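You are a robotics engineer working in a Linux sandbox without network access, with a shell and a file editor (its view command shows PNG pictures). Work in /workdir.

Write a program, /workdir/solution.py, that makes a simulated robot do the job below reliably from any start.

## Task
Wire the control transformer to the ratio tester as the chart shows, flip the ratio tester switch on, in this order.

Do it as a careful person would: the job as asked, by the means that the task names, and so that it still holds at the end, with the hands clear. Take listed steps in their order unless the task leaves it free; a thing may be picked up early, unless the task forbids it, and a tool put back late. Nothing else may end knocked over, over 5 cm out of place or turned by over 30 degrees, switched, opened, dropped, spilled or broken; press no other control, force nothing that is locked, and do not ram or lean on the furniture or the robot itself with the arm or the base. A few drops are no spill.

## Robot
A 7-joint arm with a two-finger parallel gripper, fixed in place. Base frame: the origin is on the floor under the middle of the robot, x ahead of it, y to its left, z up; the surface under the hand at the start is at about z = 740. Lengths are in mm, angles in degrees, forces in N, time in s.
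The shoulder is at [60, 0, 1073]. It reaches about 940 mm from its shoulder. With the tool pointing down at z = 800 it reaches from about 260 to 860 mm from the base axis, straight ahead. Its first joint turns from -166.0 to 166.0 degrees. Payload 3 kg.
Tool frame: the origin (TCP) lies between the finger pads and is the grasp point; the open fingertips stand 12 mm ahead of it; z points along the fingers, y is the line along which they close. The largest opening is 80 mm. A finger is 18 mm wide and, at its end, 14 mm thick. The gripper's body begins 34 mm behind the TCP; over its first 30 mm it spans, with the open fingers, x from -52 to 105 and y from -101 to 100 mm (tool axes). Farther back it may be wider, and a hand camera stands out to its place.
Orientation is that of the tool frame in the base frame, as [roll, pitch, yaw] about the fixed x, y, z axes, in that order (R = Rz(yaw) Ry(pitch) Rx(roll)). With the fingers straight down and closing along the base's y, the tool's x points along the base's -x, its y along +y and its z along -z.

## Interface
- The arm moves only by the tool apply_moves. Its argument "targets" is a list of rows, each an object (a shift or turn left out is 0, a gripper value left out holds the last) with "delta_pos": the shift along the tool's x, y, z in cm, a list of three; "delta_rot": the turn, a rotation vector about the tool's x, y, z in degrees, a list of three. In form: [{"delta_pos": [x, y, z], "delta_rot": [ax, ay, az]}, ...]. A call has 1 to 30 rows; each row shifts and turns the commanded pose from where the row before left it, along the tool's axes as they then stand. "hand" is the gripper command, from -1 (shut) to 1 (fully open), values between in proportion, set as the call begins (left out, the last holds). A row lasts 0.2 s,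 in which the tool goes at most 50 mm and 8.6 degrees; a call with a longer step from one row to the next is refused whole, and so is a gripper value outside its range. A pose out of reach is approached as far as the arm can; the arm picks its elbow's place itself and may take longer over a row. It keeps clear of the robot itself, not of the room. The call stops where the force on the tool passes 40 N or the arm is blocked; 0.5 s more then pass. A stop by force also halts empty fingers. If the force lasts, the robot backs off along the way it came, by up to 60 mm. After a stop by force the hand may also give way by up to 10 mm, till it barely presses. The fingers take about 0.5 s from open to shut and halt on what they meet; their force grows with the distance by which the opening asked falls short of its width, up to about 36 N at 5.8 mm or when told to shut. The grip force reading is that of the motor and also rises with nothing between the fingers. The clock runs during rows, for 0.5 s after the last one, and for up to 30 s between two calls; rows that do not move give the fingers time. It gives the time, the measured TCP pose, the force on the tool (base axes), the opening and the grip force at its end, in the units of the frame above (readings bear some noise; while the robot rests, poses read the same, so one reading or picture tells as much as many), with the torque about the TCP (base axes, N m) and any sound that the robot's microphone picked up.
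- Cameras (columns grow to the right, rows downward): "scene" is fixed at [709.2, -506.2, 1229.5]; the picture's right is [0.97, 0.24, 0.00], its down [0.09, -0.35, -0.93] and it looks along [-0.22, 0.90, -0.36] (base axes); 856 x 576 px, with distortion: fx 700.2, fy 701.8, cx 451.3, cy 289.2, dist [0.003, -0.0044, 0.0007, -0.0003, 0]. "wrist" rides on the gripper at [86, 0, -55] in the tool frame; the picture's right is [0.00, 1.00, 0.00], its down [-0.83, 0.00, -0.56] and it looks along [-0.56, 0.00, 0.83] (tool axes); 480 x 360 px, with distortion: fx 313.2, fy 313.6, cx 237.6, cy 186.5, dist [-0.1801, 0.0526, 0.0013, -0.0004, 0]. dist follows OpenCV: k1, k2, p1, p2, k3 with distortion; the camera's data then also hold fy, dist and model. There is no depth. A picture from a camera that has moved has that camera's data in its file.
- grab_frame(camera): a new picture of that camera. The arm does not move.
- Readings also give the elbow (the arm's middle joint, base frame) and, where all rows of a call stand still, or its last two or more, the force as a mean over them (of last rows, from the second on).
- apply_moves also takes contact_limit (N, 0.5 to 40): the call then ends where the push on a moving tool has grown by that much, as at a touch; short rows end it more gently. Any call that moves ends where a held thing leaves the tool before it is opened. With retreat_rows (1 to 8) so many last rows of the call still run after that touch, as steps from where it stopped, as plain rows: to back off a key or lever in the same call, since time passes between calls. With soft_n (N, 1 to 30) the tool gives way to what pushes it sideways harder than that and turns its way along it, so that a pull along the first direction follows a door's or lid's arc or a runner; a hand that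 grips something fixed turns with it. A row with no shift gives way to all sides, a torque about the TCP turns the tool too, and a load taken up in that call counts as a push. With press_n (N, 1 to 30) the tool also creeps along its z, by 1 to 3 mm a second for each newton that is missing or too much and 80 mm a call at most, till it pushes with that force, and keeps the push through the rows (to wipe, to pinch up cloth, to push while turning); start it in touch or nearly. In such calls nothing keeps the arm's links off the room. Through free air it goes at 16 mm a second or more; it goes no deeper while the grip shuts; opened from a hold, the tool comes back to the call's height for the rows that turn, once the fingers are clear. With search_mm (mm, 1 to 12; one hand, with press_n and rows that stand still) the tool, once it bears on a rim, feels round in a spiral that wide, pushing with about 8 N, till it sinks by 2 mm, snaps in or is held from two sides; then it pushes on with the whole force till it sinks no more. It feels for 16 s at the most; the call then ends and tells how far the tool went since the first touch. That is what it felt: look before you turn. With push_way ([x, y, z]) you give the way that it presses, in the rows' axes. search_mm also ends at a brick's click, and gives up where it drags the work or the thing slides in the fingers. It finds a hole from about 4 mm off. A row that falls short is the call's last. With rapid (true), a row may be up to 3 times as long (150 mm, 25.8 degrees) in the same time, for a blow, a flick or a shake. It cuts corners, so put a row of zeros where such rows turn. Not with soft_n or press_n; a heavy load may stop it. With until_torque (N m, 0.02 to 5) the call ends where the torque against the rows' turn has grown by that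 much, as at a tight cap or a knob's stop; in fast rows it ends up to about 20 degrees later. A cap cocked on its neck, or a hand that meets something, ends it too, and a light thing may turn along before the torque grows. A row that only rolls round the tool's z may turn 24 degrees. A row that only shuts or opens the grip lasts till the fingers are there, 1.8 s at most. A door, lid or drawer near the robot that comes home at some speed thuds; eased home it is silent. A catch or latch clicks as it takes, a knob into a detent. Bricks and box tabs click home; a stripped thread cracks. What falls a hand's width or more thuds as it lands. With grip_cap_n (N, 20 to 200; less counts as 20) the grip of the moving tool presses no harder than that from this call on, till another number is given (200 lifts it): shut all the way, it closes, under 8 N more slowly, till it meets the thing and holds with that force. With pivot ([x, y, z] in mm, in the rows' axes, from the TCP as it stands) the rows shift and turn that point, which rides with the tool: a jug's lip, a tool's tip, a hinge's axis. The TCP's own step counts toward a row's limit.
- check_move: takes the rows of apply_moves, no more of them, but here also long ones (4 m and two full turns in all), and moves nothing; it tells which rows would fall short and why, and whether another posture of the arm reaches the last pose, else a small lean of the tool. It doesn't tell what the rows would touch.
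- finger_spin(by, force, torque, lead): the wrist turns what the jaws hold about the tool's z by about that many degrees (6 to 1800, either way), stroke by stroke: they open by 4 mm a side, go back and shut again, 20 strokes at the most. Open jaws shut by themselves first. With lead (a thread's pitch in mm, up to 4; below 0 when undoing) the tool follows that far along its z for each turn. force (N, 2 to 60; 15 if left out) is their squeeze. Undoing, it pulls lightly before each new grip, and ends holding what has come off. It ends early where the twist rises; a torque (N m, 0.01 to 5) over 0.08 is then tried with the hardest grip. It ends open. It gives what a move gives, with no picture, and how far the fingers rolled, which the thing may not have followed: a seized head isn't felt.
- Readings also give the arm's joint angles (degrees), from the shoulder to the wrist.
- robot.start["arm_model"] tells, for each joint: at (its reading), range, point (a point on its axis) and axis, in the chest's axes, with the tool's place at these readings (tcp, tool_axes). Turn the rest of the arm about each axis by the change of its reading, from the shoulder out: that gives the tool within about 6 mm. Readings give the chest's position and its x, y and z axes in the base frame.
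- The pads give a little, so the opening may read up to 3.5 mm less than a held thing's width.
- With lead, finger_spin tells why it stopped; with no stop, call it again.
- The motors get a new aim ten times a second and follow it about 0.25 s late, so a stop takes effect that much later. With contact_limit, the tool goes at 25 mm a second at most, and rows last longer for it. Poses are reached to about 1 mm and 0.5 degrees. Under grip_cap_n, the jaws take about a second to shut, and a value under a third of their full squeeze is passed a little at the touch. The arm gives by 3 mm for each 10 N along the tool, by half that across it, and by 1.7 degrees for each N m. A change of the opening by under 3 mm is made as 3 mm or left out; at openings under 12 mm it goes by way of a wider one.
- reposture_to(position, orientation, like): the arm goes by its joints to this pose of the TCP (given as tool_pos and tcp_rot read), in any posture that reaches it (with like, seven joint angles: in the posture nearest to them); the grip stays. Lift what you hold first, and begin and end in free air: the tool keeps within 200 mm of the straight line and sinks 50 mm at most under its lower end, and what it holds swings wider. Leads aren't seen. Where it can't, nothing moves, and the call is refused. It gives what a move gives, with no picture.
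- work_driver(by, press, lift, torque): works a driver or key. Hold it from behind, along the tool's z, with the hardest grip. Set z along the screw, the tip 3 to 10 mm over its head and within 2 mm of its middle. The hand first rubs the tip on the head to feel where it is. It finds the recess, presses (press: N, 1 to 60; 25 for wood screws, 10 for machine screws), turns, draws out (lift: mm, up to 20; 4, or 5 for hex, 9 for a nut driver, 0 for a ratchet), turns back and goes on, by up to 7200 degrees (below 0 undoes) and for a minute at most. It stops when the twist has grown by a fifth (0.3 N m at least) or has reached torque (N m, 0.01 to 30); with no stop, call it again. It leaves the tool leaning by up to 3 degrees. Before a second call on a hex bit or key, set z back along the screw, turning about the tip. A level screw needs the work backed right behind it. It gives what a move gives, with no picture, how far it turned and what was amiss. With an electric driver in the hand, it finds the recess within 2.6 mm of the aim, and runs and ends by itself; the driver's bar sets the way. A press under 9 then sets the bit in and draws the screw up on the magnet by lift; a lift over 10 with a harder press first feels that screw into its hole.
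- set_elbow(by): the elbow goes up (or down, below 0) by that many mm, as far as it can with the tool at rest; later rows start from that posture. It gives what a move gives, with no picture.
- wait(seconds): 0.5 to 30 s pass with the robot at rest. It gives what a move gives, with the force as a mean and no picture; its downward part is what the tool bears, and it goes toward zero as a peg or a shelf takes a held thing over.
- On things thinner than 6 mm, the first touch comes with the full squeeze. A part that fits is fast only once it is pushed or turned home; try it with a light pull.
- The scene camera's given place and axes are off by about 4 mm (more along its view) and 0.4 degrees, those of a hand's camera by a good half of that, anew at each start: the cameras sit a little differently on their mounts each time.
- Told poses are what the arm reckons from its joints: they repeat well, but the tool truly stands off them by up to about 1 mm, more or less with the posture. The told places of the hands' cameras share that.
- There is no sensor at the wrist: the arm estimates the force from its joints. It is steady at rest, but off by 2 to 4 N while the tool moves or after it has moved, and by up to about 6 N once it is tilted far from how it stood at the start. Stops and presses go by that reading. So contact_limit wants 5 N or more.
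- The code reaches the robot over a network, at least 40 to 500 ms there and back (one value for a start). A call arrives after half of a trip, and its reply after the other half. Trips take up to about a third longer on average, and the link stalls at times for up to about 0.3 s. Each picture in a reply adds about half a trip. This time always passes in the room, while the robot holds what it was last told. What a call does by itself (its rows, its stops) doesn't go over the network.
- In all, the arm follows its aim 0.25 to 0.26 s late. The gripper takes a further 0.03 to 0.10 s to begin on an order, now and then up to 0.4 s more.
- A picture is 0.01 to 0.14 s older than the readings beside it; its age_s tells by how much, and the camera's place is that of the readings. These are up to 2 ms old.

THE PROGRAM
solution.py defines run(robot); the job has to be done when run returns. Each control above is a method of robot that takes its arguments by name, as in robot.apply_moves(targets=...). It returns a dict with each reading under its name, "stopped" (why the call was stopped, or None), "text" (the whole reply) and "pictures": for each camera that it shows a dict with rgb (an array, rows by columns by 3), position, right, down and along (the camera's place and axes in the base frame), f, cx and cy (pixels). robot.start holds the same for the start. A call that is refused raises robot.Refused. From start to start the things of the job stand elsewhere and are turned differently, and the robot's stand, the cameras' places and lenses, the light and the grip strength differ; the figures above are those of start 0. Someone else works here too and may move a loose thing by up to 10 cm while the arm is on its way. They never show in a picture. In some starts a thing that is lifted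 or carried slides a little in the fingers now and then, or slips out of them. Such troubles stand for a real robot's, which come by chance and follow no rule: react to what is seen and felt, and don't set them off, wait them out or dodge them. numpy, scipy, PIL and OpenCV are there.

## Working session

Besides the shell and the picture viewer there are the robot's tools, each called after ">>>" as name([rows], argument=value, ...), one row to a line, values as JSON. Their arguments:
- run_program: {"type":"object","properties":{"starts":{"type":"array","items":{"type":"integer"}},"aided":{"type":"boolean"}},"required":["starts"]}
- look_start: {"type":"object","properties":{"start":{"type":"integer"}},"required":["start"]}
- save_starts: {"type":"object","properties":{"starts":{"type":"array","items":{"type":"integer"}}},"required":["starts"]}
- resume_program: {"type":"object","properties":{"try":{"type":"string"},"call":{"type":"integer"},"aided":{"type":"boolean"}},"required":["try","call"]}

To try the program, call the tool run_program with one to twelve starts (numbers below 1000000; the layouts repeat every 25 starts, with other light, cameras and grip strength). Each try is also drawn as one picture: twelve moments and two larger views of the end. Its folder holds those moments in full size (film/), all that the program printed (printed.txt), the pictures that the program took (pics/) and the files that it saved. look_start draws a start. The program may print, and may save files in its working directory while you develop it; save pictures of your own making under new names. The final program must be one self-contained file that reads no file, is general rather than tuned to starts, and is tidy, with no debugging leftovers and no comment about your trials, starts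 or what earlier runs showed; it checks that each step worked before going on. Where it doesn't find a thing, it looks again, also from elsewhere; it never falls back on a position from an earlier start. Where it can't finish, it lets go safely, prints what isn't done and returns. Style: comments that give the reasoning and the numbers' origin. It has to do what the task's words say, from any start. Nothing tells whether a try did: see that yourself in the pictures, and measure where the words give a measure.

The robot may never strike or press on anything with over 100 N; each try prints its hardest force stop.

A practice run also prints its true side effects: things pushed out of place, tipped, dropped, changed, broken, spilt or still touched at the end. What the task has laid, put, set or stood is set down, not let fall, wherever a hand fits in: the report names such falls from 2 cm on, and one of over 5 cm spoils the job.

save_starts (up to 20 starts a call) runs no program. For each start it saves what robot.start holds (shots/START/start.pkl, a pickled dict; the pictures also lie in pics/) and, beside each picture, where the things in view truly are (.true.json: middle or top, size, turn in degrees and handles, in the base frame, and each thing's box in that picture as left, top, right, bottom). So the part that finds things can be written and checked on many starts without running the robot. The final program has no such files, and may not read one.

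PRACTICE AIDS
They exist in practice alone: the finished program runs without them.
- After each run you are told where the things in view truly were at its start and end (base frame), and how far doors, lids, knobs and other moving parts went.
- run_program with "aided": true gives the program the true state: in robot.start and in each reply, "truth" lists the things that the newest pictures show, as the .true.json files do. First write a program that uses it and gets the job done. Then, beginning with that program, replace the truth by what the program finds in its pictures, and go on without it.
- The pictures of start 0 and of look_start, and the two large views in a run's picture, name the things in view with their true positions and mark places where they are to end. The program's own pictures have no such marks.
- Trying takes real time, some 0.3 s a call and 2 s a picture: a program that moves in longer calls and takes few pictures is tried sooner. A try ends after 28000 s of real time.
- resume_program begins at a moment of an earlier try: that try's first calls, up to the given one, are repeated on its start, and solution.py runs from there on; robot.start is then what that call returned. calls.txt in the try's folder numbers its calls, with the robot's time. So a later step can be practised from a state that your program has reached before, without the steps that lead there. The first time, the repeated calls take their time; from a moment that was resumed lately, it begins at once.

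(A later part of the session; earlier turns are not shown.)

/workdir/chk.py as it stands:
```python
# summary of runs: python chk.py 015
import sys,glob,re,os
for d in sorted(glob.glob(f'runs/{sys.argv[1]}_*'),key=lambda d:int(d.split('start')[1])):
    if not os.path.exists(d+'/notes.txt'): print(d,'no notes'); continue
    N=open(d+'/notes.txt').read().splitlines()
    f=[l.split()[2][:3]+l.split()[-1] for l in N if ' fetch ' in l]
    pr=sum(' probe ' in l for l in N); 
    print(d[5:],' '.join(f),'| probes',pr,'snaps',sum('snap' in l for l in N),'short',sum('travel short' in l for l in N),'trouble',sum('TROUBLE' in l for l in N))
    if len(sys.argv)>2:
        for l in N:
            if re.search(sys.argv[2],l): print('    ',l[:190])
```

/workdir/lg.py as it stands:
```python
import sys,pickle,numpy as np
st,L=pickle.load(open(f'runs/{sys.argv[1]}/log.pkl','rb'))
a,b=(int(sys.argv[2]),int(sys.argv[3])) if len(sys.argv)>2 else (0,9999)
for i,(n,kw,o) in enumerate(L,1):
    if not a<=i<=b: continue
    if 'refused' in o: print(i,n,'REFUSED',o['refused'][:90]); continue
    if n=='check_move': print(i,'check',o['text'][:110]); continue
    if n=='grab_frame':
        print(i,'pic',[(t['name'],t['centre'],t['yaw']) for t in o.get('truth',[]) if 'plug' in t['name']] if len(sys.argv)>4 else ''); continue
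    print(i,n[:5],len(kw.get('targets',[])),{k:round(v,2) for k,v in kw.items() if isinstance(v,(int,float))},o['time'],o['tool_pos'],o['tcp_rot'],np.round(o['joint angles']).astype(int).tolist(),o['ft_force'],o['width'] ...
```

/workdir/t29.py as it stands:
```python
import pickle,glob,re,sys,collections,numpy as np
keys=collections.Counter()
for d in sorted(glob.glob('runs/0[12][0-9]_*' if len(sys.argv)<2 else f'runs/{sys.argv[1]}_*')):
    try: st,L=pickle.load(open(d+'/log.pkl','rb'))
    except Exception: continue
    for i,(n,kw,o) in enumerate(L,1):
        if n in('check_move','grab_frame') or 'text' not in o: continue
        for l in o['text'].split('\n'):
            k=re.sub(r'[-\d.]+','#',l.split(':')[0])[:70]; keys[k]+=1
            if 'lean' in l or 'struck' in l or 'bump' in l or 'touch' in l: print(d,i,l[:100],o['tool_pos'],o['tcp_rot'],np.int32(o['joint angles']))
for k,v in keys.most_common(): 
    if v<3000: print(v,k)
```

>>> run_program(starts=[100,148,108,111,113,114,115,116,117,118,120,122])

```text
start 100: the program ran to its end; ended at 811 s after 534 calls; force stops 0; side effects: none; picture: runs/025_start100/film.png
truly, at the start (base frame, mm): red test lead middle [673.0, 88.0, 742.0]; red plug middle [695.0, 225.0, 746.0], turned -19.0 degrees; red plug middle [742.0, 208.0, 746.0], turned -19.0 degrees; black test lead middle [77.0, 614.0, 742.0]; black plug middle [183.0, 702.0, 746.0], turned -61.0 degrees; black plug middle [208.0, 658.0, 746.0], turned -61.0 degrees; yellow test lead middle [780.0, 214.0, 742.0]; yellow plug middle [860.0, 325.0, 746.0], turned -81.0 degrees; yellow plug middle [868.0, 275.0, 746.0], turned -81.0 degrees; blue test lead middle [244.0, 631.0, 742.0]; blue plug middle [310.0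, 755.0, 746.0], turned -44.0 degrees; blue plug middle [346.0, 720.0, 746.0], turned -44.0 degrees; ratio tester switch middle [502.0, 531.0, 862.0], turned to -25.0 degrees (shut -25.0, open 25.0)
truly, at the end (base frame, mm): red test lead middle [367.0, 405.0, 767.0]; red plug middle [497.0, 357.0, 790.0], turned -39.0 degrees; red plug middle [382.0, 573.0, 790.0], turned -45.0 degrees; black test lead middle [399.0, 384.0, 767.0]; black plug middle [524.0, 336.0, 790.0], turned -39.0 degrees; black plug middle [412.0, 546.0, 790.0], turned -44.0 degrees; yellow test lead middle [473.0, 337.0, 786.0]; yellow plug middle [440.0, 518.0, 790.0], turned -45.0 degrees; yellow plug middle [612.0, 264.0, 790.0], turned -40.0 degrees; blue test lead middle [485.0, 347.0, 765.0]; blue plug middle [467.0, 488.0, 790.0], turned -45.0 degrees; blue plug middle [559.0, 306.0, 790.0], turned -39.0 degrees; ratio tester switch middle [516.0, 544.0, 862.0], turned to 25.0 degrees (shut -25.0, open 25.0); control transformer middle [610.0, 379.0, 802.0], turned -39.0 degrees
truly, parts that move: ratio tester switch turns from -25 (shut) to 25 (open) degrees: -25 at the start, -25 to 25 on the way, 25 at the end
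Trying again: the blue plug has slid in the fingers.
Done: all four leads are connected and the tester is switched on.
[534|811s] end

start 148: the program ran to its end; ended at 700 s after 471 calls; force stops 0; side effects: none; picture: runs/025_start148/film.png
truly, at the start (base frame, mm): red test lead middle [482.0, 147.0, 742.0]; red plug middle [589.0, 234.0, 746.0], turned -61.0 degrees; red plug middle [613.0, 190.0, 746.0], turned -61.0 degrees; black test lead middle [165.0, 655.0, 744.0]; black plug middle [220.0, 786.0, 746.0], turned -33.0 degrees; black plug middle [257.0, 753.0, 746.0], turned -34.0 degrees; yellow test lead middle [778.0, 77.0, 742.0]; yellow plug middle [847.0, 197.0, 746.0], turned -40.0 degrees; yellow plug middle [885.0, 164.0, 746.0], turned -40.0 degrees; blue test lead middle [182.0, 616.0, 744.0]; blue plug middle [306.0, 676.0, 746.0], turned -74.0 degrees; blue plug middle [319.0, 627.0, 746.0], turned -67.0 degrees; ratio tester switch middle [467.0, 495.0, 862.0], turned to -25.0 degrees (shut -25.0, open 25.0)
truly, at the end (base frame, mm): red test lead middle [375.0, 393.0, 759.0]; red plug middle [522.0, 383.0, 790.0], turned -44.0 degrees; red plug middle [348.0, 539.0, 790.0], turned -45.0 degrees; black test lead middle [423.0, 373.0, 779.0]; black plug middle [547.0, 360.0, 790.0], turned -44.0 degrees; black plug middle [376.0, 510.0, 790.0], turned -44.0 degrees; yellow test lead middle [469.0, 330.0, 767.0]; yellow plug middle [629.0, 281.0, 790.0], turned -44.0 degrees; yellow plug middle [404.0, 482.0, 790.0], turned -44.0 degrees; blue test lead middle [428.0, 363.0, 772.0]; blue plug middle [580.0, 328.0, 790.0], turned 136.0 degrees; blue plug middle [433.0, 454.0, 790.0], turned 135.0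 degrees; ratio tester switch middle [480.0, 509.0, 862.0], turned to 25.0 degrees (shut -25.0, open 25.0); control transformer middle [636.0, 396.0, 802.0], turned -44.0 degrees
truly, parts that move: ratio tester switch turns from -25 (shut) to 25 (open) degrees: -25 at the start, -25 to 25 on the way, 25 at the end
Done: all four leads are connected and the tester is switched on.
[471|699s] end

start 108: the program ran to its end; ended at 809 s after 470 calls; force stops 0; side effects: none; picture: runs/025_start108/film.png
truly, at the start (base frame, mm): red test lead middle [546.0, 152.0, 742.0]; red plug middle [574.0, 287.0, 746.0], turned -22.0 degrees; red plug middle [621.0, 268.0, 746.0], turned -22.0 degrees; black test lead middle [220.0, 699.0, 742.0]; black plug middle [269.0, 829.0, 746.0], turned -31.0 degrees; black plug middle [312.0, 803.0, 746.0], turned -31.0 degrees; yellow test lead middle [747.0, 164.0, 742.0]; yellow plug middle [818.0, 282.0, 746.0], turned -41.0 degrees; yellow plug middle [856.0, 249.0, 746.0], turned -41.0 degrees; blue test lead middle [337.0, 614.0, 742.0]; blue plug middle [362.0, 744.0, 746.0], turned -11.0 degrees; blue plug middle [411.0, 735.0, 746.0], turned -11.0 degrees; ratio tester switch middle [502.0, 531.0, 862.0], turned to -25.0 degrees (shut -25.0, open 25.0)
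truly, at the end (base frame, mm): red test lead middle [424.0, 438.0, 765.0]; red plug middle [582.0, 444.0, 790.0], turned -46.0 degrees; red plug middle [383.0, 574.0, 790.0], turned -45.0 degrees; black test lead middle [446.0, 417.0, 769.0]; black plug middle [606.0, 419.0, 790.0], turned -46.0 degrees; black plug middle [412.0, 546.0, 790.0], turned -45.0 degrees; yellow test lead middle [499.0, 350.0, 774.0]; yellow plug middle [439.0, 517.0, 790.0], turned -45.0 degrees; blue test lead middle [504.0, 364.0, 770.0]; blue plug middle [468.0, 489.0, 790.0], turned -44.0 degrees; blue plug middle [639.0, 387.0, 790.0], turned -46.0 degrees; ratio tester switch middle [516.0, 544.0, 862.0], turned to 25.0 degrees (shut -25.0, open 25.0); control transformer middle [697.0, 453.0, 802.0], turned -45.0 degrees
truly, parts that move: ratio tester switch turns from -25 (shut) to 25 (open) degrees: -25 at the start, -25 to 25 on the way, 25 at the end
Done: all four leads are connected and the tester is switched on.
[470|809s] end

start 111: the program ran to its end; ended at 879 s after 503 calls; force stops 0; side effects: none; picture: runs/025_start111/film.png
truly, at the start (base frame, mm): red test lead middle [451.0, 194.0, 742.0]; red plug middle [549.0, 291.0, 747.0], turned -55.0 degrees; red plug middle [577.0, 251.0, 746.0], turned -55.0 degrees; black test lead middle [-44.0, 681.0, 742.0]; black plug middle [81.0, 740.0, 746.0], turned -75.0 degrees; black plug middle [94.0, 692.0, 746.0], turned -75.0 degrees; yellow test lead middle [616.0, 316.0, 742.0]; yellow plug middle [742.0, 373.0, 746.0], turned -76.0 degrees; yellow plug middle [754.0, 324.0, 746.0], turned -76.0 degrees; blue test lead middle [181.0, 714.0, 742.0]; blue plug middle [265.0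, 826.0, 746.0], turned -55.0 degrees; blue plug middle [294.0, 786.0, 746.0], turned -55.0 degrees; ratio tester switch middle [432.0, 601.0, 862.0], turned to -25.0 degrees (shut -25.0, open 25.0)
truly, at the end (base frame, mm): red test lead middle [331.0, 560.0, 772.0]; red plug middle [517.0, 564.0, 790.0], turned -69.0 degrees; red plug middle [313.0, 645.0, 790.0], turned -45.0 degrees; black test lead middle [390.0, 499.0, 775.0]; black plug middle [341.0, 616.0, 790.0], turned -44.0 degrees; black plug middle [529.0, 533.0, 790.0], turned -70.0 degrees; yellow test lead middle [406.0, 426.0, 767.0]; yellow plug middle [569.0, 426.0, 790.0], turned -70.0 degrees; yellow plug middle [369.0, 588.0, 790.0], turned 135.0 degrees; blue test lead middle [398.0, 439.0, 766.0]; blue plug middle [545.0, 489.0, 790.0], turned -69.0 degrees; blue plug middle [397.0, 559.0, 790.0], turned -45.0 degrees; ratio tester switch middle [445.0, 615.0, 862.0], turned to 25.0 degrees (shut -25.0, open 25.0); control transformer middle [625.0, 526.0, 802.0], turned -70.0 degrees
truly, parts that move: ratio tester switch turns from -25 (shut) to 25 (open) degrees: -25 at the start, -25 to 25 on the way, 25 at the end
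Done: all four leads are connected and the tester is switched on.
[503|879s] end

start 113: the program ran to its end; ended at 776 s after 441 calls; force stops 0; side effects: none; picture: runs/025_start113/film.png
truly, at the start (base frame, mm): red test lead middle [480.0, 105.0, 742.0]; red plug middle [512.0, 239.0, 746.0], turned -24.0 degrees; red plug middle [558.0, 218.0, 746.0], turned -24.0 degrees; black test lead middle [-77.0, 635.0, 742.0]; black plug middle [52.0, 685.0, 746.0], turned -79.0 degrees; black plug middle [61.0, 636.0, 746.0], turned -79.0 degrees; yellow test lead middle [679.0, 155.0, 742.0]; yellow plug middle [796.0, 228.0, 746.0], turned -69.0 degrees; yellow plug middle [815.0, 181.0, 746.0], turned -69.0 degrees; blue test lead middle [189.0, 480.0, 742.0]; blue plug middle [219.0, 615.0, 746.0], turned -23.0 degrees; blue plug middle [265.0, 596.0, 746.0], turned -23.0 degrees; ratio tester switch middle [432.0, 531.0, 862.0], turned to -25.0 degrees (shut -25.0, open 25.0)
truly, at the end (base frame, mm): red test lead middle [356.0, 440.0, 768.0]; red plug middle [522.0, 440.0, 790.0], turned -60.0 degrees; red plug middle [312.0, 574.0, 790.0], turned -45.0 degrees; black test lead middle [372.0, 406.0, 768.0]; black plug middle [538.0, 410.0, 790.0], turned -60.0 degrees; black plug middle [340.0, 545.0, 790.0], turned -45.0 degrees; yellow test lead middle [423.0, 354.0, 776.0]; yellow plug middle [597.0, 312.0, 790.0], turned -60.0 degrees; yellow plug middle [368.0, 517.0, 790.0], turned -45.0 degrees; blue test lead middle [409.0, 353.0, 763.0]; blue plug middle [563.0, 371.0, 790.0], turned -60.0 degrees; blue plug middle [397.0, 489.0, 790.0], turned -45.0 degrees; ratio tester switch middle [445.0, 544.0, 862.0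], turned to 25.0 degrees (shut -25.0, open 25.0); control transformer middle [636.0, 421.0, 802.0], turned -59.0 degrees
truly, parts that move: ratio tester switch turns from -25 (shut) to 25 (open) degrees: -25 at the start, -25 to 25 on the way, 25 at the end
Done: all four leads are connected and the tester is switched on.
[441|775s] end

start 114: the program ran to its end; ended at 682 s after 466 calls; force stops 0; side effects: none; picture: runs/025_start114/film.png
truly, at the start (base frame, mm): red test lead middle [474.0, 244.0, 742.0]; red plug middle [603.0, 292.0, 746.0], turned -80.0 degrees; red plug middle [612.0, 243.0, 746.0], turned -80.0 degrees; black test lead middle [94.0, 728.0, 742.0]; black plug middle [202.0, 814.0, 746.0], turned -62.0 degrees; black plug middle [226.0, 770.0, 746.0], turned -62.0 degrees; yellow test lead middle [775.0, 228.0, 742.0]; yellow plug middle [832.0, 354.0, 746.0], turned -35.0 degrees; yellow plug middle [873.0, 326.0, 746.0], turned -35.0 degrees; blue test lead middle [252.0, 708.0, 742.0]; blue plug middle [370.0, 779.0, 746.0], turned -69.0 degrees; blue plug middle [388.0, 732.0, 746.0], turned -69.0 degrees; ratio tester switch middle [538.0, 566.0, 862.0], turned to -25.0 degrees (shut -25.0, open 25.0)
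truly, at the end (base frame, mm): red test lead middle [424.0, 512.0, 768.0]; red plug middle [596.0, 495.0, 790.0], turned -80.0 degrees; red plug middle [419.0, 609.0, 790.0], turned -44.0 degrees; black test lead middle [443.0, 451.0, 768.0]; black plug middle [602.0, 461.0, 790.0], turned -80.0 degrees; black plug middle [446.0, 581.0, 790.0], turned -45.0 degrees; yellow test lead middle [467.0, 396.0, 766.0]; yellow plug middle [620.0, 349.0, 790.0], turned -81.0 degrees; yellow plug middle [475.0, 552.0, 790.0], turned -45.0 degrees; blue test lead middle [462.0, 404.0, 762.0]; blue plug middle [608.0, 416.0, 790.0], turned -80.0 degrees; blue plug middle [503.0, 524.0, 790.0], turned -45.0 degrees; ratio tester switch middle [551.0, 579.0, 862.0], turned to 25.0 degrees (shut -25.0, open 25.0); control transformer middle [695.0, 436.0, 802.0], turned -81.0 degrees
truly, parts that move: ratio tester switch turns from -25 (shut) to 25 (open) degrees: -25 at the start, -25 to 25 on the way, 25 at the end
Done: all four leads are connected and the tester is switched on.
[466|682s] end

start 115: the program ran to its end; ended at 589 s after 405 calls; force stops 0; side effects: none; picture: runs/025_start115/film.png
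truly, at the start (base frame, mm): red test lead middle [568.0, -23.0, 742.0]; red plug middle [646.0, 91.0, 746.0], turned -44.0 degrees; red plug middle [681.0, 56.0, 746.0], turned -44.0 degrees; black test lead middle [208.0, 642.0, 742.0]; black plug middle [284.0, 757.0, 746.0], turned -44.0 degrees; black plug middle [320.0, 723.0, 746.0], turned -44.0 degrees; yellow test lead middle [708.0, 68.0, 742.0]; yellow plug middle [750.0, 195.0, 746.0], turned -69.0 degrees; yellow plug middle [768.0, 148.0, 746.0], turned -69.0 degrees; blue test lead middle [162.0, 435.0, 742.0]; blue plug middle [252.0, 540.0, 746.0], turned -51.0 degrees; blue plug middle [284.0, 501.0, 746.0], turned -51.0 degrees; ratio tester switch middle [502.0, 460.0, 862.0], turned to -25.0 degrees (shut -25.0, open 25.0)
truly, at the end (base frame, mm): red test lead middle [353.0, 359.0, 764.0]; red plug middle [496.0, 351.0, 790.0], turned -61.0 degrees; red plug middle [383.0, 503.0, 790.0], turned -45.0 degrees; black test lead middle [372.0, 340.0, 764.0]; black plug middle [513.0, 321.0, 790.0], turned -61.0 degrees; black plug middle [412.0, 475.0, 790.0], turned -45.0 degrees; yellow test lead middle [424.0, 288.0, 772.0]; yellow plug middle [569.0, 222.0, 790.0], turned -61.0 degrees; yellow plug middle [440.0, 447.0, 789.0], turned -45.0 degrees; blue test lead middle [406.0, 287.0, 763.0]; blue plug middle [535.0, 281.0, 790.0], turned -61.0 degrees; blue plug middle [467.0, 418.0, 790.0], turned -45.0 degrees; ratio tester switch middle [516.0, 473.0, 862.0], turned to 25.0 degrees (shut -25.0, open 25.0); control transformer middle [609.0, 330.0, 802.0], turned -60.0 degrees
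truly, parts that move: ratio tester switch turns from -25 (shut) to 25 (open) degrees: -25 at the start, -25 to 25 on the way, 25 at the end
Done: all four leads are connected and the tester is switched on.
[405|589s] end

start 116: the program ran to its end; ended at 644 s after 429 calls; force stops 0; side effects: none; picture: runs/025_start116/film.png
truly, at the start (base frame, mm): red test lead middle [630.0, 220.0, 742.0]; red plug middle [666.0, 342.0, 746.0], turned -10.0 degrees; red plug middle [715.0, 333.0, 746.0], turned -10.0 degrees; black test lead middle [20.0, 664.0, 742.0]; black plug middle [110.0, 769.0, 746.0], turned -51.0 degrees; black plug middle [142.0, 730.0, 746.0], turned -51.0 degrees; yellow test lead middle [602.0, 107.0, 742.0]; yellow plug middle [697.0, 207.0, 746.0], turned -54.0 degrees; yellow plug middle [726.0, 167.0, 746.0], turned -54.0 degrees; blue test lead middle [163.0, 409.0, 742.0]; blue plug middle [178.0, 546.0, 746.0], turned -16.0 degrees; blue plug middle [226.0, 532.0, 746.0], turned -16.0 degrees; ratio tester switch middle [396.0, 566.0, 862.0], turned to -25.0 degrees (shut -25.0, open 25.0); control transformer middle [458.0, 394.0, 802.0], turned -66.0 degrees
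truly, at the end (base frame, mm): red test lead middle [221.0, 460.0, 764.0]; red plug middle [347.0, 425.0, 790.0], turned -66.0 degrees; red plug middle [276.0, 609.0, 790.0], turned -45.0 degrees; black test lead middle [243.0, 440.0, 762.0]; black plug middle [361.0, 394.0, 790.0], turned -66.0 degrees; black plug middle [305.0, 581.0, 790.0], turned -45.0 degrees; yellow test lead middle [294.0, 379.0, 774.0]; yellow plug middle [408.0, 290.0, 790.0], turned -66.0 degrees; yellow plug middle [333.0, 553.0, 790.0], turned -45.0 degrees; blue test lead middle [299.0, 371.0, 767.0]; blue plug middle [379.0, 351.0, 790.0], turned -66.0 degrees; blue plug middle [362.0, 525.0, 790.0], turned -45.0 degrees; ratio tester switch middle [410.0, 580.0, 862.0], turned to 25.0 degrees (shut -25.0, open 25.0); control transformer middle [458.0, 394.0, 802.0], turned -66.0 degrees
truly, parts that move: ratio tester switch turns from -25 (shut) to 25 (open) degrees: -25 at the start, -25 to 25 on the way, 25 at the end
Done: all four leads are connected and the tester is switched on.
[429|644s] end

start 117: the program ran to its end; ended at 878 s after 492 calls; force stops 0; side effects: none; picture: runs/025_start117/film.png
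truly, at the start (base frame, mm): red test lead middle [596.0, 77.0, 742.0]; red plug middle [680.0, 185.0, 746.0], turned -48.0 degrees; red plug middle [714.0, 149.0, 746.0], turned -52.0 degrees; black test lead middle [89.0, 699.0, 742.0]; black plug middle [208.0, 770.0, 746.0], turned -69.0 degrees; black plug middle [225.0, 723.0, 746.0], turned -69.0 degrees; yellow test lead middle [555.0, -5.0, 742.0]; yellow plug middle [623.0, 109.0, 746.0], turned -46.0 degrees; yellow plug middle [670.0, 79.0, 746.0], turned -46.0 degrees; blue test lead middle [216.0, 662.0, 742.0]; blue plug middle [308.0, 768.0, 746.0], turned -60.0 degrees; blue plug middle [333.0, 725.0, 746.0], turned -60.0 degrees; ratio tester switch middle [467.0, 495.0, 862.0], turned to -25.0 degrees (shut -25.0, open 25.0); control transformer middle [593.0, 368.0, 802.0], turned -67.0 degrees
truly, at the end (base frame, mm): red test lead middle [333.0, 398.0, 767.0]; red plug middle [483.0, 401.0, 790.0], turned -67.0 degrees; red plug middle [348.0, 538.0, 790.0], turned -45.0 degrees; black test lead middle [345.0, 374.0, 768.0]; black plug middle [496.0, 369.0, 790.0], turned -66.0 degrees; black plug middle [376.0, 510.0, 790.0], turned -45.0 degrees; yellow test lead middle [394.0, 318.0, 767.0]; yellow plug middle [541.0, 265.0, 790.0], turned -67.0 degrees; yellow plug middle [404.0, 481.0, 790.0], turned -45.0 degrees; blue test lead middle [376.0, 331.0, 763.0]; blue plug middle [514.0, 327.0, 790.0], turned -67.0 degrees; blue plug middle [433.0, 454.0, 790.0], turned -45.0 degrees; ratio tester switch middle [480.0, 509.0, 862.0], turned to 25.0 degrees (shut -25.0, open 25.0); control transformer middle [593.0, 368.0, 802.0], turned -67.0 degrees
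truly, parts that move: ratio tester switch turns from -25 (shut) to 25 (open) degrees: -25 at the start, -25 to 25 on the way, 25 at the end
Done: all four leads are connected and the tester is switched on.
[492|877s] end

start 118: the program ran to its end; ended at 637 s after 427 calls; force stops 0; side effects: none; picture: runs/025_start118/film.png
truly, at the start (base frame, mm): red test lead middle [475.0, 102.0, 742.0]; red plug middle [559.0, 211.0, 746.0], turned -48.0 degrees; red plug middle [592.0, 174.0, 746.0], turned -48.0 degrees; black test lead middle [59.0, 765.0, 742.0]; black plug middle [174.0, 841.0, 746.0], turned -67.0 degrees; black plug middle [194.0, 795.0, 746.0], turned -67.0 degrees; yellow test lead middle [612.0, 287.0, 742.0]; yellow plug middle [743.0, 327.0, 746.0], turned -83.0 degrees; yellow plug middle [749.0, 278.0, 746.0], turned -83.0 degrees; blue test lead middle [130.0, 467.0, 742.0]; blue plug middle [176.0, 597.0, 746.0], turned -30.0 degrees; blue plug middle [220.0, 572.0, 746.0], turned -30.0 degrees; ratio tester switch middle [396.0, 566.0, 862.0], turned to -25.0 degrees (shut -25.0, open 25.0)
truly, at the end (base frame, mm): red test lead middle [255.0, 475.0, 765.0]; red plug middle [405.0, 471.0, 790.0], turned -76.0 degrees; red plug middle [277.0, 609.0, 790.0], turned -45.0 degrees; black test lead middle [262.0, 450.0, 767.0]; black plug middle [414.0, 438.0, 790.0], turned -76.0 degrees; black plug middle [305.0, 581.0, 790.0], turned -45.0 degrees; yellow test lead middle [363.0, 385.0, 782.0]; yellow plug middle [334.0, 553.0, 790.0], turned 135.0 degrees; yellow plug middle [443.0, 328.0, 790.0], turned -76.0 degrees; blue test lead middle [291.0, 403.0, 762.0]; blue plug middle [426.0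, 393.0, 790.0], turned -76.0 degrees; blue plug middle [362.0, 524.0, 790.0], turned -45.0 degrees; ratio tester switch middle [410.0, 579.0, 862.0], turned to 25.0 degrees (shut -25.0, open 25.0); control transformer middle [510.0, 421.0, 802.0], turned -76.0 degrees
truly, parts that move: ratio tester switch turns from -25 (shut) to 25 (open) degrees: -25 at the start, -25 to 25 on the way, 25 at the end
Done: all four leads are connected and the tester is switched on.
[427|637s] end

start 120: the program ran to its end; ended at 763 s after 506 calls; force stops 0; side effects: none; picture: runs/025_start120/film.png
truly, at the start (base frame, mm): red test lead middle [564.0, 57.0, 742.0]; red plug middle [648.0, 166.0, 746.0], turned -48.0 degrees; red plug middle [681.0, 129.0, 746.0], turned -48.0 degrees; black test lead middle [96.0, 660.0, 742.0]; black plug middle [161.0, 782.0, 746.0], turned -39.0 degrees; black plug middle [200.0, 751.0, 746.0], turned -39.0 degrees; yellow test lead middle [792.0, 113.0, 742.0]; yellow plug middle [854.0, 236.0, 746.0], turned -37.0 degrees; yellow plug middle [894.0, 206.0, 746.0], turned -37.0 degrees; blue test lead middle [234.0, 385.0, 742.0]; blue plug middle [283.0, 514.0, 746.0], turned -31.0 degrees; blue plug middle [325.0, 488.0, 746.0], turned -31.0 degrees; ratio tester switch middle [467.0, 495.0, 862.0], turned to -25.0 degrees (shut -25.0, open 25.0)
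truly, at the end (base frame, mm): red test lead middle [401.0, 426.0, 770.0]; red plug middle [565.0, 429.0, 790.0], turned -51.0 degrees; red plug middle [348.0, 539.0, 790.0], turned -45.0 degrees; black test lead middle [421.0, 379.0, 771.0]; black plug middle [587.0, 403.0, 790.0], turned -51.0 degrees; black plug middle [376.0, 510.0, 790.0], turned -45.0 degrees; yellow test lead middle [471.0, 317.0, 772.0]; yellow plug middle [659.0, 315.0, 790.0], turned -51.0 degrees; yellow plug middle [404.0, 482.0, 790.0], turned -45.0 degrees; blue test lead middle [484.0, 331.0, 776.0]; blue plug middle [432.0, 453.0, 790.0], turned -44.0 degrees; blue plug middle [616.0, 368.0, 790.0], turned -51.0 degrees; ratio tester switch middle [480.0, 509.0, 862.0], turned to 25.0 degrees (shut -25.0, open 25.0); control transformer middle [681.0, 428.0, 802.0], turned -51.0 degrees
truly, parts that move: ratio tester switch turns from -25 (shut) to 25 (open) degrees: -25 at the start, -25 to 25 on the way, 25 at the end
Trying again: the hand was stopped (stopped in row 4: the force on the tool changed by as much as was asked; the commanded pose now lies on the row's line, as far along as the tool got).
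Done: all four leads are connected and the tester is switched on.
[506|763s] end

start 122: the program ran to its end; ended at 751 s after 417 calls; force stops 0; side effects: none; picture: runs/025_start122/film.png
truly, at the start (base frame, mm): red test lead middle [512.0, 84.0, 742.0]; red plug middle [515.0, 222.0, 746.0], turned -11.0 degrees; red plug middle [564.0, 212.0, 746.0], turned -11.0 degrees; black test lead middle [-65.0, 625.0, 742.0]; black plug middle [17.0, 736.0, 746.0], turned -47.0 degrees; black plug middle [51.0, 699.0, 746.0], turned -47.0 degrees; yellow test lead middle [580.0, 22.0, 742.0]; yellow plug middle [606.0, 157.0, 746.0], turned -21.0 degrees; yellow plug middle [652.0, 139.0, 746.0], turned -21.0 degrees; blue test lead middle [150.0, 616.0, 742.0]; blue plug middle [160.0, 753.0, 746.0], turned -15.0 degrees; blue plug middle [208.0, 741.0, 746.0], turned -15.0 degrees; ratio tester switch middle [396.0, 566.0, 862.0], turned to -25.0 degrees (shut -25.0, open 25.0); control transformer middle [568.0, 486.0, 802.0], turned -55.0 degrees
truly, at the end (base frame, mm): red test lead middle [297.0, 479.0, 767.0]; red plug middle [454.0, 498.0, 790.0], turned -55.0 degrees; red plug middle [277.0, 610.0, 790.0], turned -45.0 degrees; black test lead middle [316.0, 445.0, 769.0]; black plug middle [472.0, 469.0, 790.0], turned -56.0 degrees; black plug middle [304.0, 580.0, 790.0], turned -45.0 degrees; yellow test lead middle [359.0, 384.0, 775.0]; yellow plug middle [537.0, 375.0, 790.0], turned -56.0 degrees; yellow plug middle [333.0, 552.0, 790.0], turned -45.0 degrees; blue test lead middle [364.0, 394.0, 773.0]; blue plug middle [361.0, 524.0, 790.0], turned -44.0 degrees; blue plug middle [498.0, 431.0, 790.0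], turned -56.0 degrees; ratio tester switch middle [410.0, 580.0, 862.0], turned to 25.0 degrees (shut -25.0, open 25.0); control transformer middle [568.0, 487.0, 802.0], turned -55.0 degrees
truly, parts that move: ratio tester switch turns from -25 (shut) to 25 (open) degrees: -25 at the start, -25 to 25 on the way, 25 at the end
Done: all four leads are connected and the tester is switched on.
[417|750s] end
```

```bash
cd /workdir && python t29.py 025 | cut -c1-200 | grep -v "^[0-9]* \(time\|tool_pos\|tcp_rot\|ft_\|width\|finger\|joint\|elbow\|chest\)"; python chk.py 025 'TROUBLE|REFUSED|travel short|unconfirmed|caught' | cut -c1-230; grep -B8 -A6 TROUBLE runs/025_start100/notes.txt | cut -c1-200; grep -B8 -A6 TROUBLE runs/025_start120/notes.txt | cut -c1-200; grep tails runs/025_start108/notes.txt
```

```text
277 mean force
165 stops so far
108 heard
13 stopped in row #
12 out of reach, approached as far as the arm can
025_start100 blu0 blu0 blu1 blu0 bla0 bla0 red0 red1 red0 yel0 yel0 | probes 10 snaps 8 short 1 trouble 1
     [52|66s] TROUBLE the blue plug has slid in the fingers check_held<aim<plug_in<connect [403 424 844] [  48   24   -6  123 -121   -3  -58] [0.2, -2.6, 2.4]
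     [60|83s] travel short P([528.3 278.9 970. ] h231 t0 r0) [90.5, 30.3, -48.3, 111.9, -162.8, -32.9, 31.2]
025_start108 red0 red0 blu2 blu0 blu1 blu1 blu0 bla0 bla0 yel0 yel0 | probes 8 snaps 8 short 0 trouble 0
025_start111 red1 red0 red1 red0 bla0 bla1 bla0 blu2 blu0 blu0 yel0 yel0 | probes 8 snaps 8 short 0 trouble 0
025_start113 red0 red0 blu2 blu0 blu1 blu0 bla0 bla0 yel0 yel0 | probes 9 snaps 8 short 0 trouble 0
025_start114 red0 red0 blu0 blu1 blu0 bla0 bla0 yel2 yel2 yel0 yel0 | probes 8 snaps 8 short 0 trouble 0
025_start115 blu0 blu0 bla0 bla0 red0 red0 yel0 yel0 | probes 8 snaps 8 short 0 trouble 0
025_start116 blu0 blu0 bla0 bla0 red0 red1 red0 yel0 yel0 | probes 8 snaps 8 short 0 trouble 0
025_start117 blu0 blu1 blu0 yel1 yel0 yel1 yel0 red0 red0 bla0 bla0 | probes 8 snaps 8 short 0 trouble 0
025_start118 blu0 blu0 red0 red0 bla0 bla0 yel0 yel1 yel0 | probes 9 snaps 8 short 0 trouble 0
025_start120 red0 red0 blu1 blu0 blu1 blu1 blu0 bla0 bla0 yel0 yel0 | probes 8 snaps 8 short 1 trouble 1
     [80|88s] travel short P([637.7 147.4 890. ] h343 t30 r0) [44.2, 21.5, -32.5, 131.2, -41.8, 6.7, -105.8]
     [147|184s] TROUBLE the hand was stopped (stopped in row 4: the force on the tool changed by as much as was asked; the commanded pose now lies on the row's line, as far along as the tool got)
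025_start122 red0 red0 blu0 blu1 blu0 bla0 bla0 yel0 yel0 | probes 8 snaps 8 short 0 trouble 0
025_start148 red0 red0 yel0 yel0 bla0 bla0 blu2 blu2 blu0 blu0 | probes 15 snaps 8 short 0 trouble 0
[9|10s] instruments [434.2 542.   45.2] [562.6 321.9  51.3]
[33|27s] ranks {'red': (0, 0, 0, 1, 449), 'black': (0, 0, 0, 1, 526), 'yellow': (0, 0, 0, 1, 590), 'blue': (0, 0, 0, 1, 384)}
[42|36s] fetch blue [309.2 754.   46. ] 0.97 0
[46|41s] down [ 0.1  0.1 -0.5] [0.9, -2.0, 2.0]
[49|43s] nose [0.8 0.3] 0.83 12.30
[52|66s] nose [-8.7  0.2] 0.63 12.30
[52|66s] TROUBLE the blue plug has slid in the fingers check_held<aim<plug_in<connect [403 424 844] [  48   24   -6  123 -121   -3  -58] [0.2, -2.6, 2.4]
[54|66s] lay down [378.2 386.2  45.2]
[60|83s] travel short P([528.3 278.9 970. ] h231 t0 r0) [90.5, 30.3, -48.3, 111.9, -162.8, -32.9, 31.2]
[65|92s] straightened 600 -45 [44.0, 13.6, 1.5, 113.1, -0.3, 53.1, -135.1]
[86|111s] ranks {'red': (0, 0, 0, 1, 451), 'black': (0, 0, 0, 1, 379), 'yellow': (0, 0, 0, 1, 590), 'blue': (0, 0, 0, 1, -204)}
[97|125s] straightened 600 -45 [49.9, 13.7, 3.2, 113.0, -0.8, 53.4, -134.7]
[98|125s] fetch blue [359.  417.8  69. ] 0.95 0
[104|138s] push -2 2.06 [-13.4   0.6   3.1] False  12.50
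[105|139s] push -4 -0.27 [-13.9   0.2   4.1] False snap 12.50
[125|155s] ranks {'black': (0, 0, 0, 1, 493), 'yellow': (0, 0, 0, 1, 599), 'blue': (0, 0, 0, 1, 9)}
[137|170s] straightened 600 -45 [57.5, 13.9, 2.9, 112.7, -0.7, 53.6, -134.6]
[139|170s] fetch blue [324.5 487.8  59. ] 0.75 1
[143|178s] down [-0.1  1.1  1.5] [0.4, 1.5, 5.8]
[144|179s] pinched P([324.5 487.8 758.9] h239 t-15 r0) 12.20
[146|179s] lay down [243.3 448.2  59. ]
[147|184s] TROUBLE the hand was stopped (stopped in row 4: the force on the tool changed by as much as was asked; the commanded pose now lies on the row's line, as far along as the tool got) move<carr
[172|222s] ranks {'black': (0, 0, 0, 1, 448), 'yellow': (0, 0, 0, 1, 599), 'blue': (0, 0, 0, 1, -93)}
[183|233s] straightened 600 -45 [65.2, 13.8, 2.3, 112.9, -1.0, 53.5, -134.3]
[184|233s] fetch blue [282.  513.2  59. ] 0.97 0
[188|239s] down [-0.3  0.1  0.4] [-0.6, 1.5, 1.9]
[191|241s] nose [0.5 0.5] 0.83 12.20
[194|252s] nose [0.1 0. ] 0.85 12.20
[460|792s] tails {'H1': (np.float64(1.1), 0.97), 'H2': (np.float64(0.8), 0.9), 'X1': (np.float64(2.2), 0.97), 'X2': (np.float64(0.9), 0.98)}
[462|795s] tails {'230 V': (np.float64(1.9), 0.98), 'N': (np.float64(1.6), 0.91), '24 V': (np.float64(3.1), 0.95), '0 V': (np.float64(1.2), 0.98)}
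```

View /workdir/runs/025_start108/film.png

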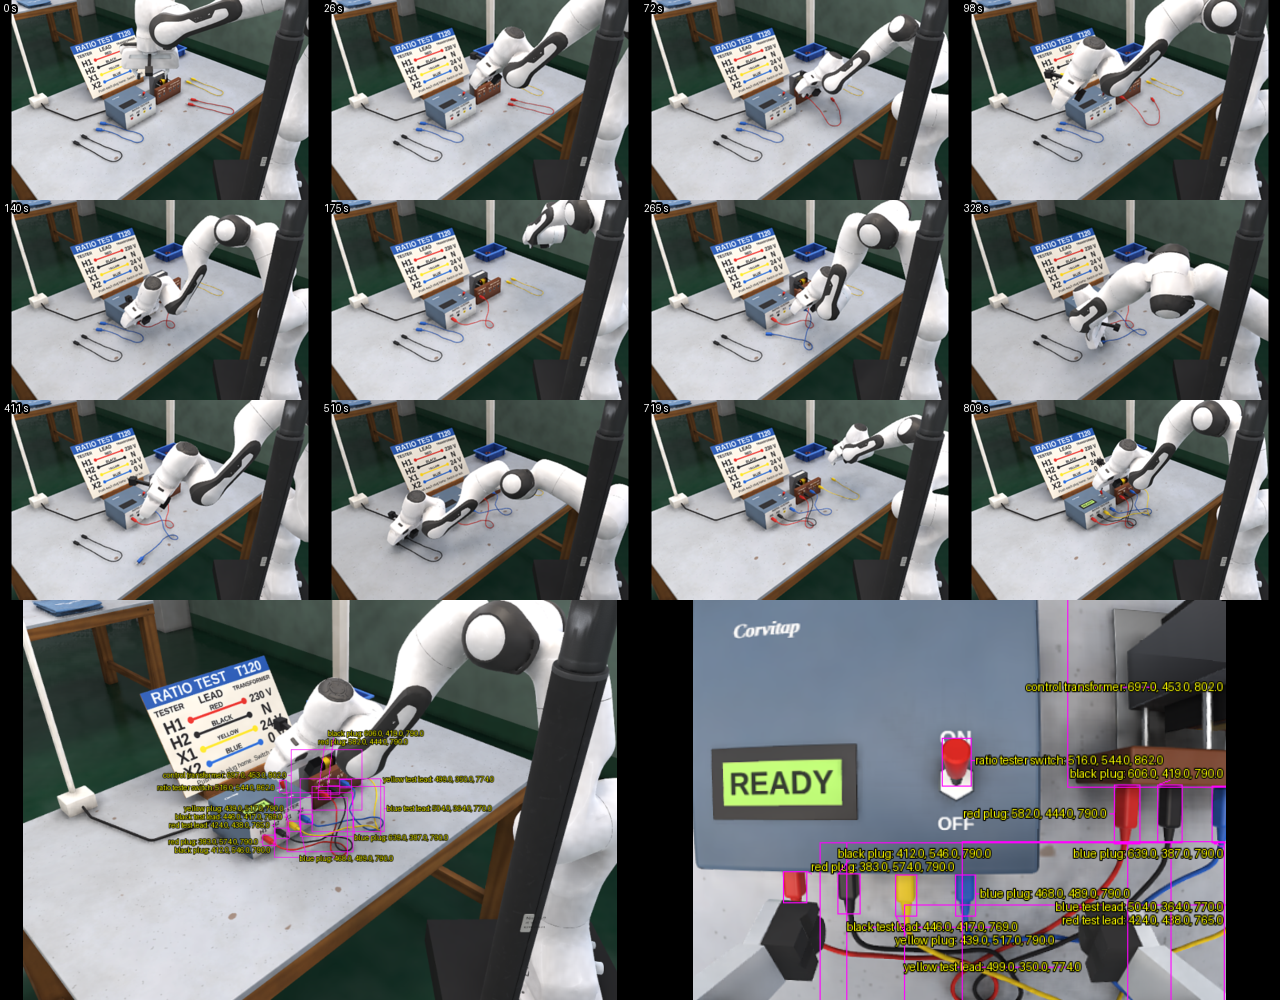

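```bash
cd /workdir && python lg.py 025_start120 140 152 | cut -c1-200; python lg.py 025_start100 44 60 | cut -c1-200; grep -E "probe|sockets|roll|nose" runs/025_start148/notes.txt | cut -c1-200 | awk '{print}' | grep -B4 -A1 "probe [^0]\|probe 0 [^0]" | head -40
```

```text
140 check every row is in reach
141 apply 21 {'hand': -0.4} 175.4 [324.8, 488.0, 890.5] [-179.9, 15.4, -121.0] [77, 14, -14, 137, 9, 14, -4] [-0.2, -0.8, 1.1] 24.5  
142 apply 3 {} 176.6 [324.8, 487.6, 772.3] [-179.9, 15.2, -120.9] [68, 32, -3, 133, 15, 0, -10] [-1.2, 1.2, 1.4] 24.5  
143 apply 4 {'contact_limit': 8} 178.0 [324.4, 488.8, 760.4] [-179.9, 15.3, -120.8] [67, 34, -2, 132, 15, -1, -10] [0.4, 1.5, 5.8] 24.2  
144 apply 1 {'hand': -1.0} 178.9 [324.0, 488.3, 760.5] [-179.9, 15.4, -121.2] [67, 34, -3, 132, 16, -1, -9] [-1.1, 1.9, 4.9] 12.2  
145 check every row is in reach
146 check every row is in reach
147 apply 5 {'contact_limit': 14.0} 183.8 [304.2, 479.7, 820.4] [-179.9, 15.6, -121.4] [74, 23, -8, 139, 14, 4, -5] [0.5, 3.7, -1.9] 12.5 stopped in row 4: the force on the tool changed by as much as 
148 apply 3 {'contact_limit': 14.0} 187.7 [322.8, 488.8, 774.5] [-179.9, 15.7, -120.7] [67, 32, -3, 133, 14, 0, -8] [-3.0, 1.1, 6.5] 12.5 stopped in row 3: the force on the tool changed by as much as 
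149 apply 1 {'hand': -0.4} 189.5 [322.3, 489.2, 775.2] [-179.9, 15.7, -120.7] [68, 32, -3, 133, 14, 0, -8] [-1.2, -0.6, 0.8] 24.5  
150 apply 2 {'contact_limit': 10} 192.3 [323.0, 487.2, 826.9] [180.0, 15.0, -120.7] [71, 23, -7, 136, 12, 7, -7] [-0.6, -0.2, -0.5] 24.5  
151 apply 1 {'hand': 1.0} 193.5 [323.0, 487.3, 826.9] [180.0, 15.0, -120.7] [71, 23, -7, 136, 12, 7, -7] [-0.7, -0.2, -0.6] 80.0  
152 apply 2 {'contact_limit': 10} 196.9 [262.9, 523.9, 825.1] [-179.7, 14.6, -120.7] [83, 25, -12, 134, 10, 8, 4] [1.2, -1.7, 1.4] 80.0  
44 apply 2 {'hand': np.float64(-0.3)} 38.2 [304.3, 749.5, 889.2] [180.0, -24.8, 45.9] [61, 47, 15, 82, -40, 34, -127] [1.2, -0.9, 0.3] 28.2  
45 apply 3 {} 39.5 [304.3, 749.6, 769.2] [180.0, -24.9, 45.9] [64, 61, 11, 76, -44, 26, -121] [-0.6, -0.3, 0.7] 28.2  
46 apply 4 {'contact_limit': 8} 41.0 [304.5, 749.1, 755.4] [180.0, -24.9, 45.9] [64, 62, 10, 75, -45, 26, -121] [0.9, -2.0, 2.0] 28.2  
47 apply 1 {'hand': -1.0} 42.0 [304.5, 749.1, 755.5] [180.0, -24.9, 45.9] [64, 62, 10, 75, -45, 26, -121] [1.0, -2.0, 2.1] 12.3  
48 apply 1 {} 42.9 [304.0, 748.0, 790.3] [180.0, -24.8, 45.8] [63, 58, 12, 78, -44, 27, -122] [1.6, -2.6, 1.5] 12.3  
49 pic 
50 apply 16 {'contact_limit': 14.0} 64.8 [403.2, 424.7, 844.8] [-180.0, -30.1, 45.2] [49, 24, -6, 124, -122, -4, -59] [0.7, -3.0, 1.9] 12.3  
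51 apply 1 {} 65.6 [403.4, 424.7, 844.9] [-180.0, -30.2, 45.2] [48, 24, -6, 124, -122, -4, -59] [0.2, -2.6, 2.4] 12.3  
52 pic 
53 check every row is in reach
54 check every row is in reach
55 apply 3 {'contact_limit': 14.0} 70.5 [373.5, 381.6, 786.6] [-179.8, -25.2, 45.2] [37, 28, 6, 128, -133, 1, -51] [-1.1, -5.0, 2.1] 12.3  
56 apply 1 {'contact_limit': 14.0} 72.0 [373.8, 381.7, 764.9] [-179.8, -25.3, 45.1] [34, 32, 9, 126, -137, 4, -49] [1.9, -3.5, 2.2] 12.3  
57 apply 3 {'contact_limit': 6} 73.3 [373.8, 381.1, 756.0] [179.9, -24.8, 45.3] [34, 33, 9, 126, -137, 4, -49] [-1.8, -1.8, -0.2] 12.3  
58 apply 1 {'hand': -0.4} 74.3 [373.8, 381.0, 755.9] [179.9, -24.8, 45.3] [34, 33, 9, 126, -137, 4, -49] [-1.9, -1.8, 0.0] 24.2  
59 apply 4 {'contact_limit': 14.0} 80.3 [373.9, 380.7, 889.9] [179.9, -24.8, 45.3] [91, 22, -52, 129, -120, -20, -54] [-0.3, -1.7, -0.7] 24.2  
60 apply 27 {'hand': 1.0} 83.0 [409.2, 355.8, 910.3] [-179.1, -19.5, 4.6] [90, 30, -48, 112, -163, -33, 31] [0.7, -0.8, 1.0] 80.1  
[379|555s] nose [-0.4 -0.2] 0.83 12.20
[379|555s] sockets X2 845.00 {'X2': (array([0.8, 0.1]), 0.49)}
[379|555s] roll 0 5.00
[384|563s] probe 0 0 13.13 [-2.4, 0.3, 1.8] True
[386|566s] probe 0 2.20 13.20 [-7.9, -8.4, 2.0] False
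[388|568s] probe 0 -2.20 13.27 [-0.6, 1.0, 0.6] True
[390|571s] probe 2.20 1 13.27 [-0.5, -1.4, 0.5] True
[392|574s] probe -2.20 -1 13.20 [0.0, 0.3, 0.2] True
[394|577s] probe -2.20 1 13.20 [0.9, 0.2, 0.8] True
[396|579s] probe 2.20 -1 13.41 [-1.3, -0.8, 0.7] True
[398|582s] probe 0 4.40 9.45 [-4.8, -2.0, 1.7] False
[443|637s] nose [-0.5  0.1] 0.84 12.20
```

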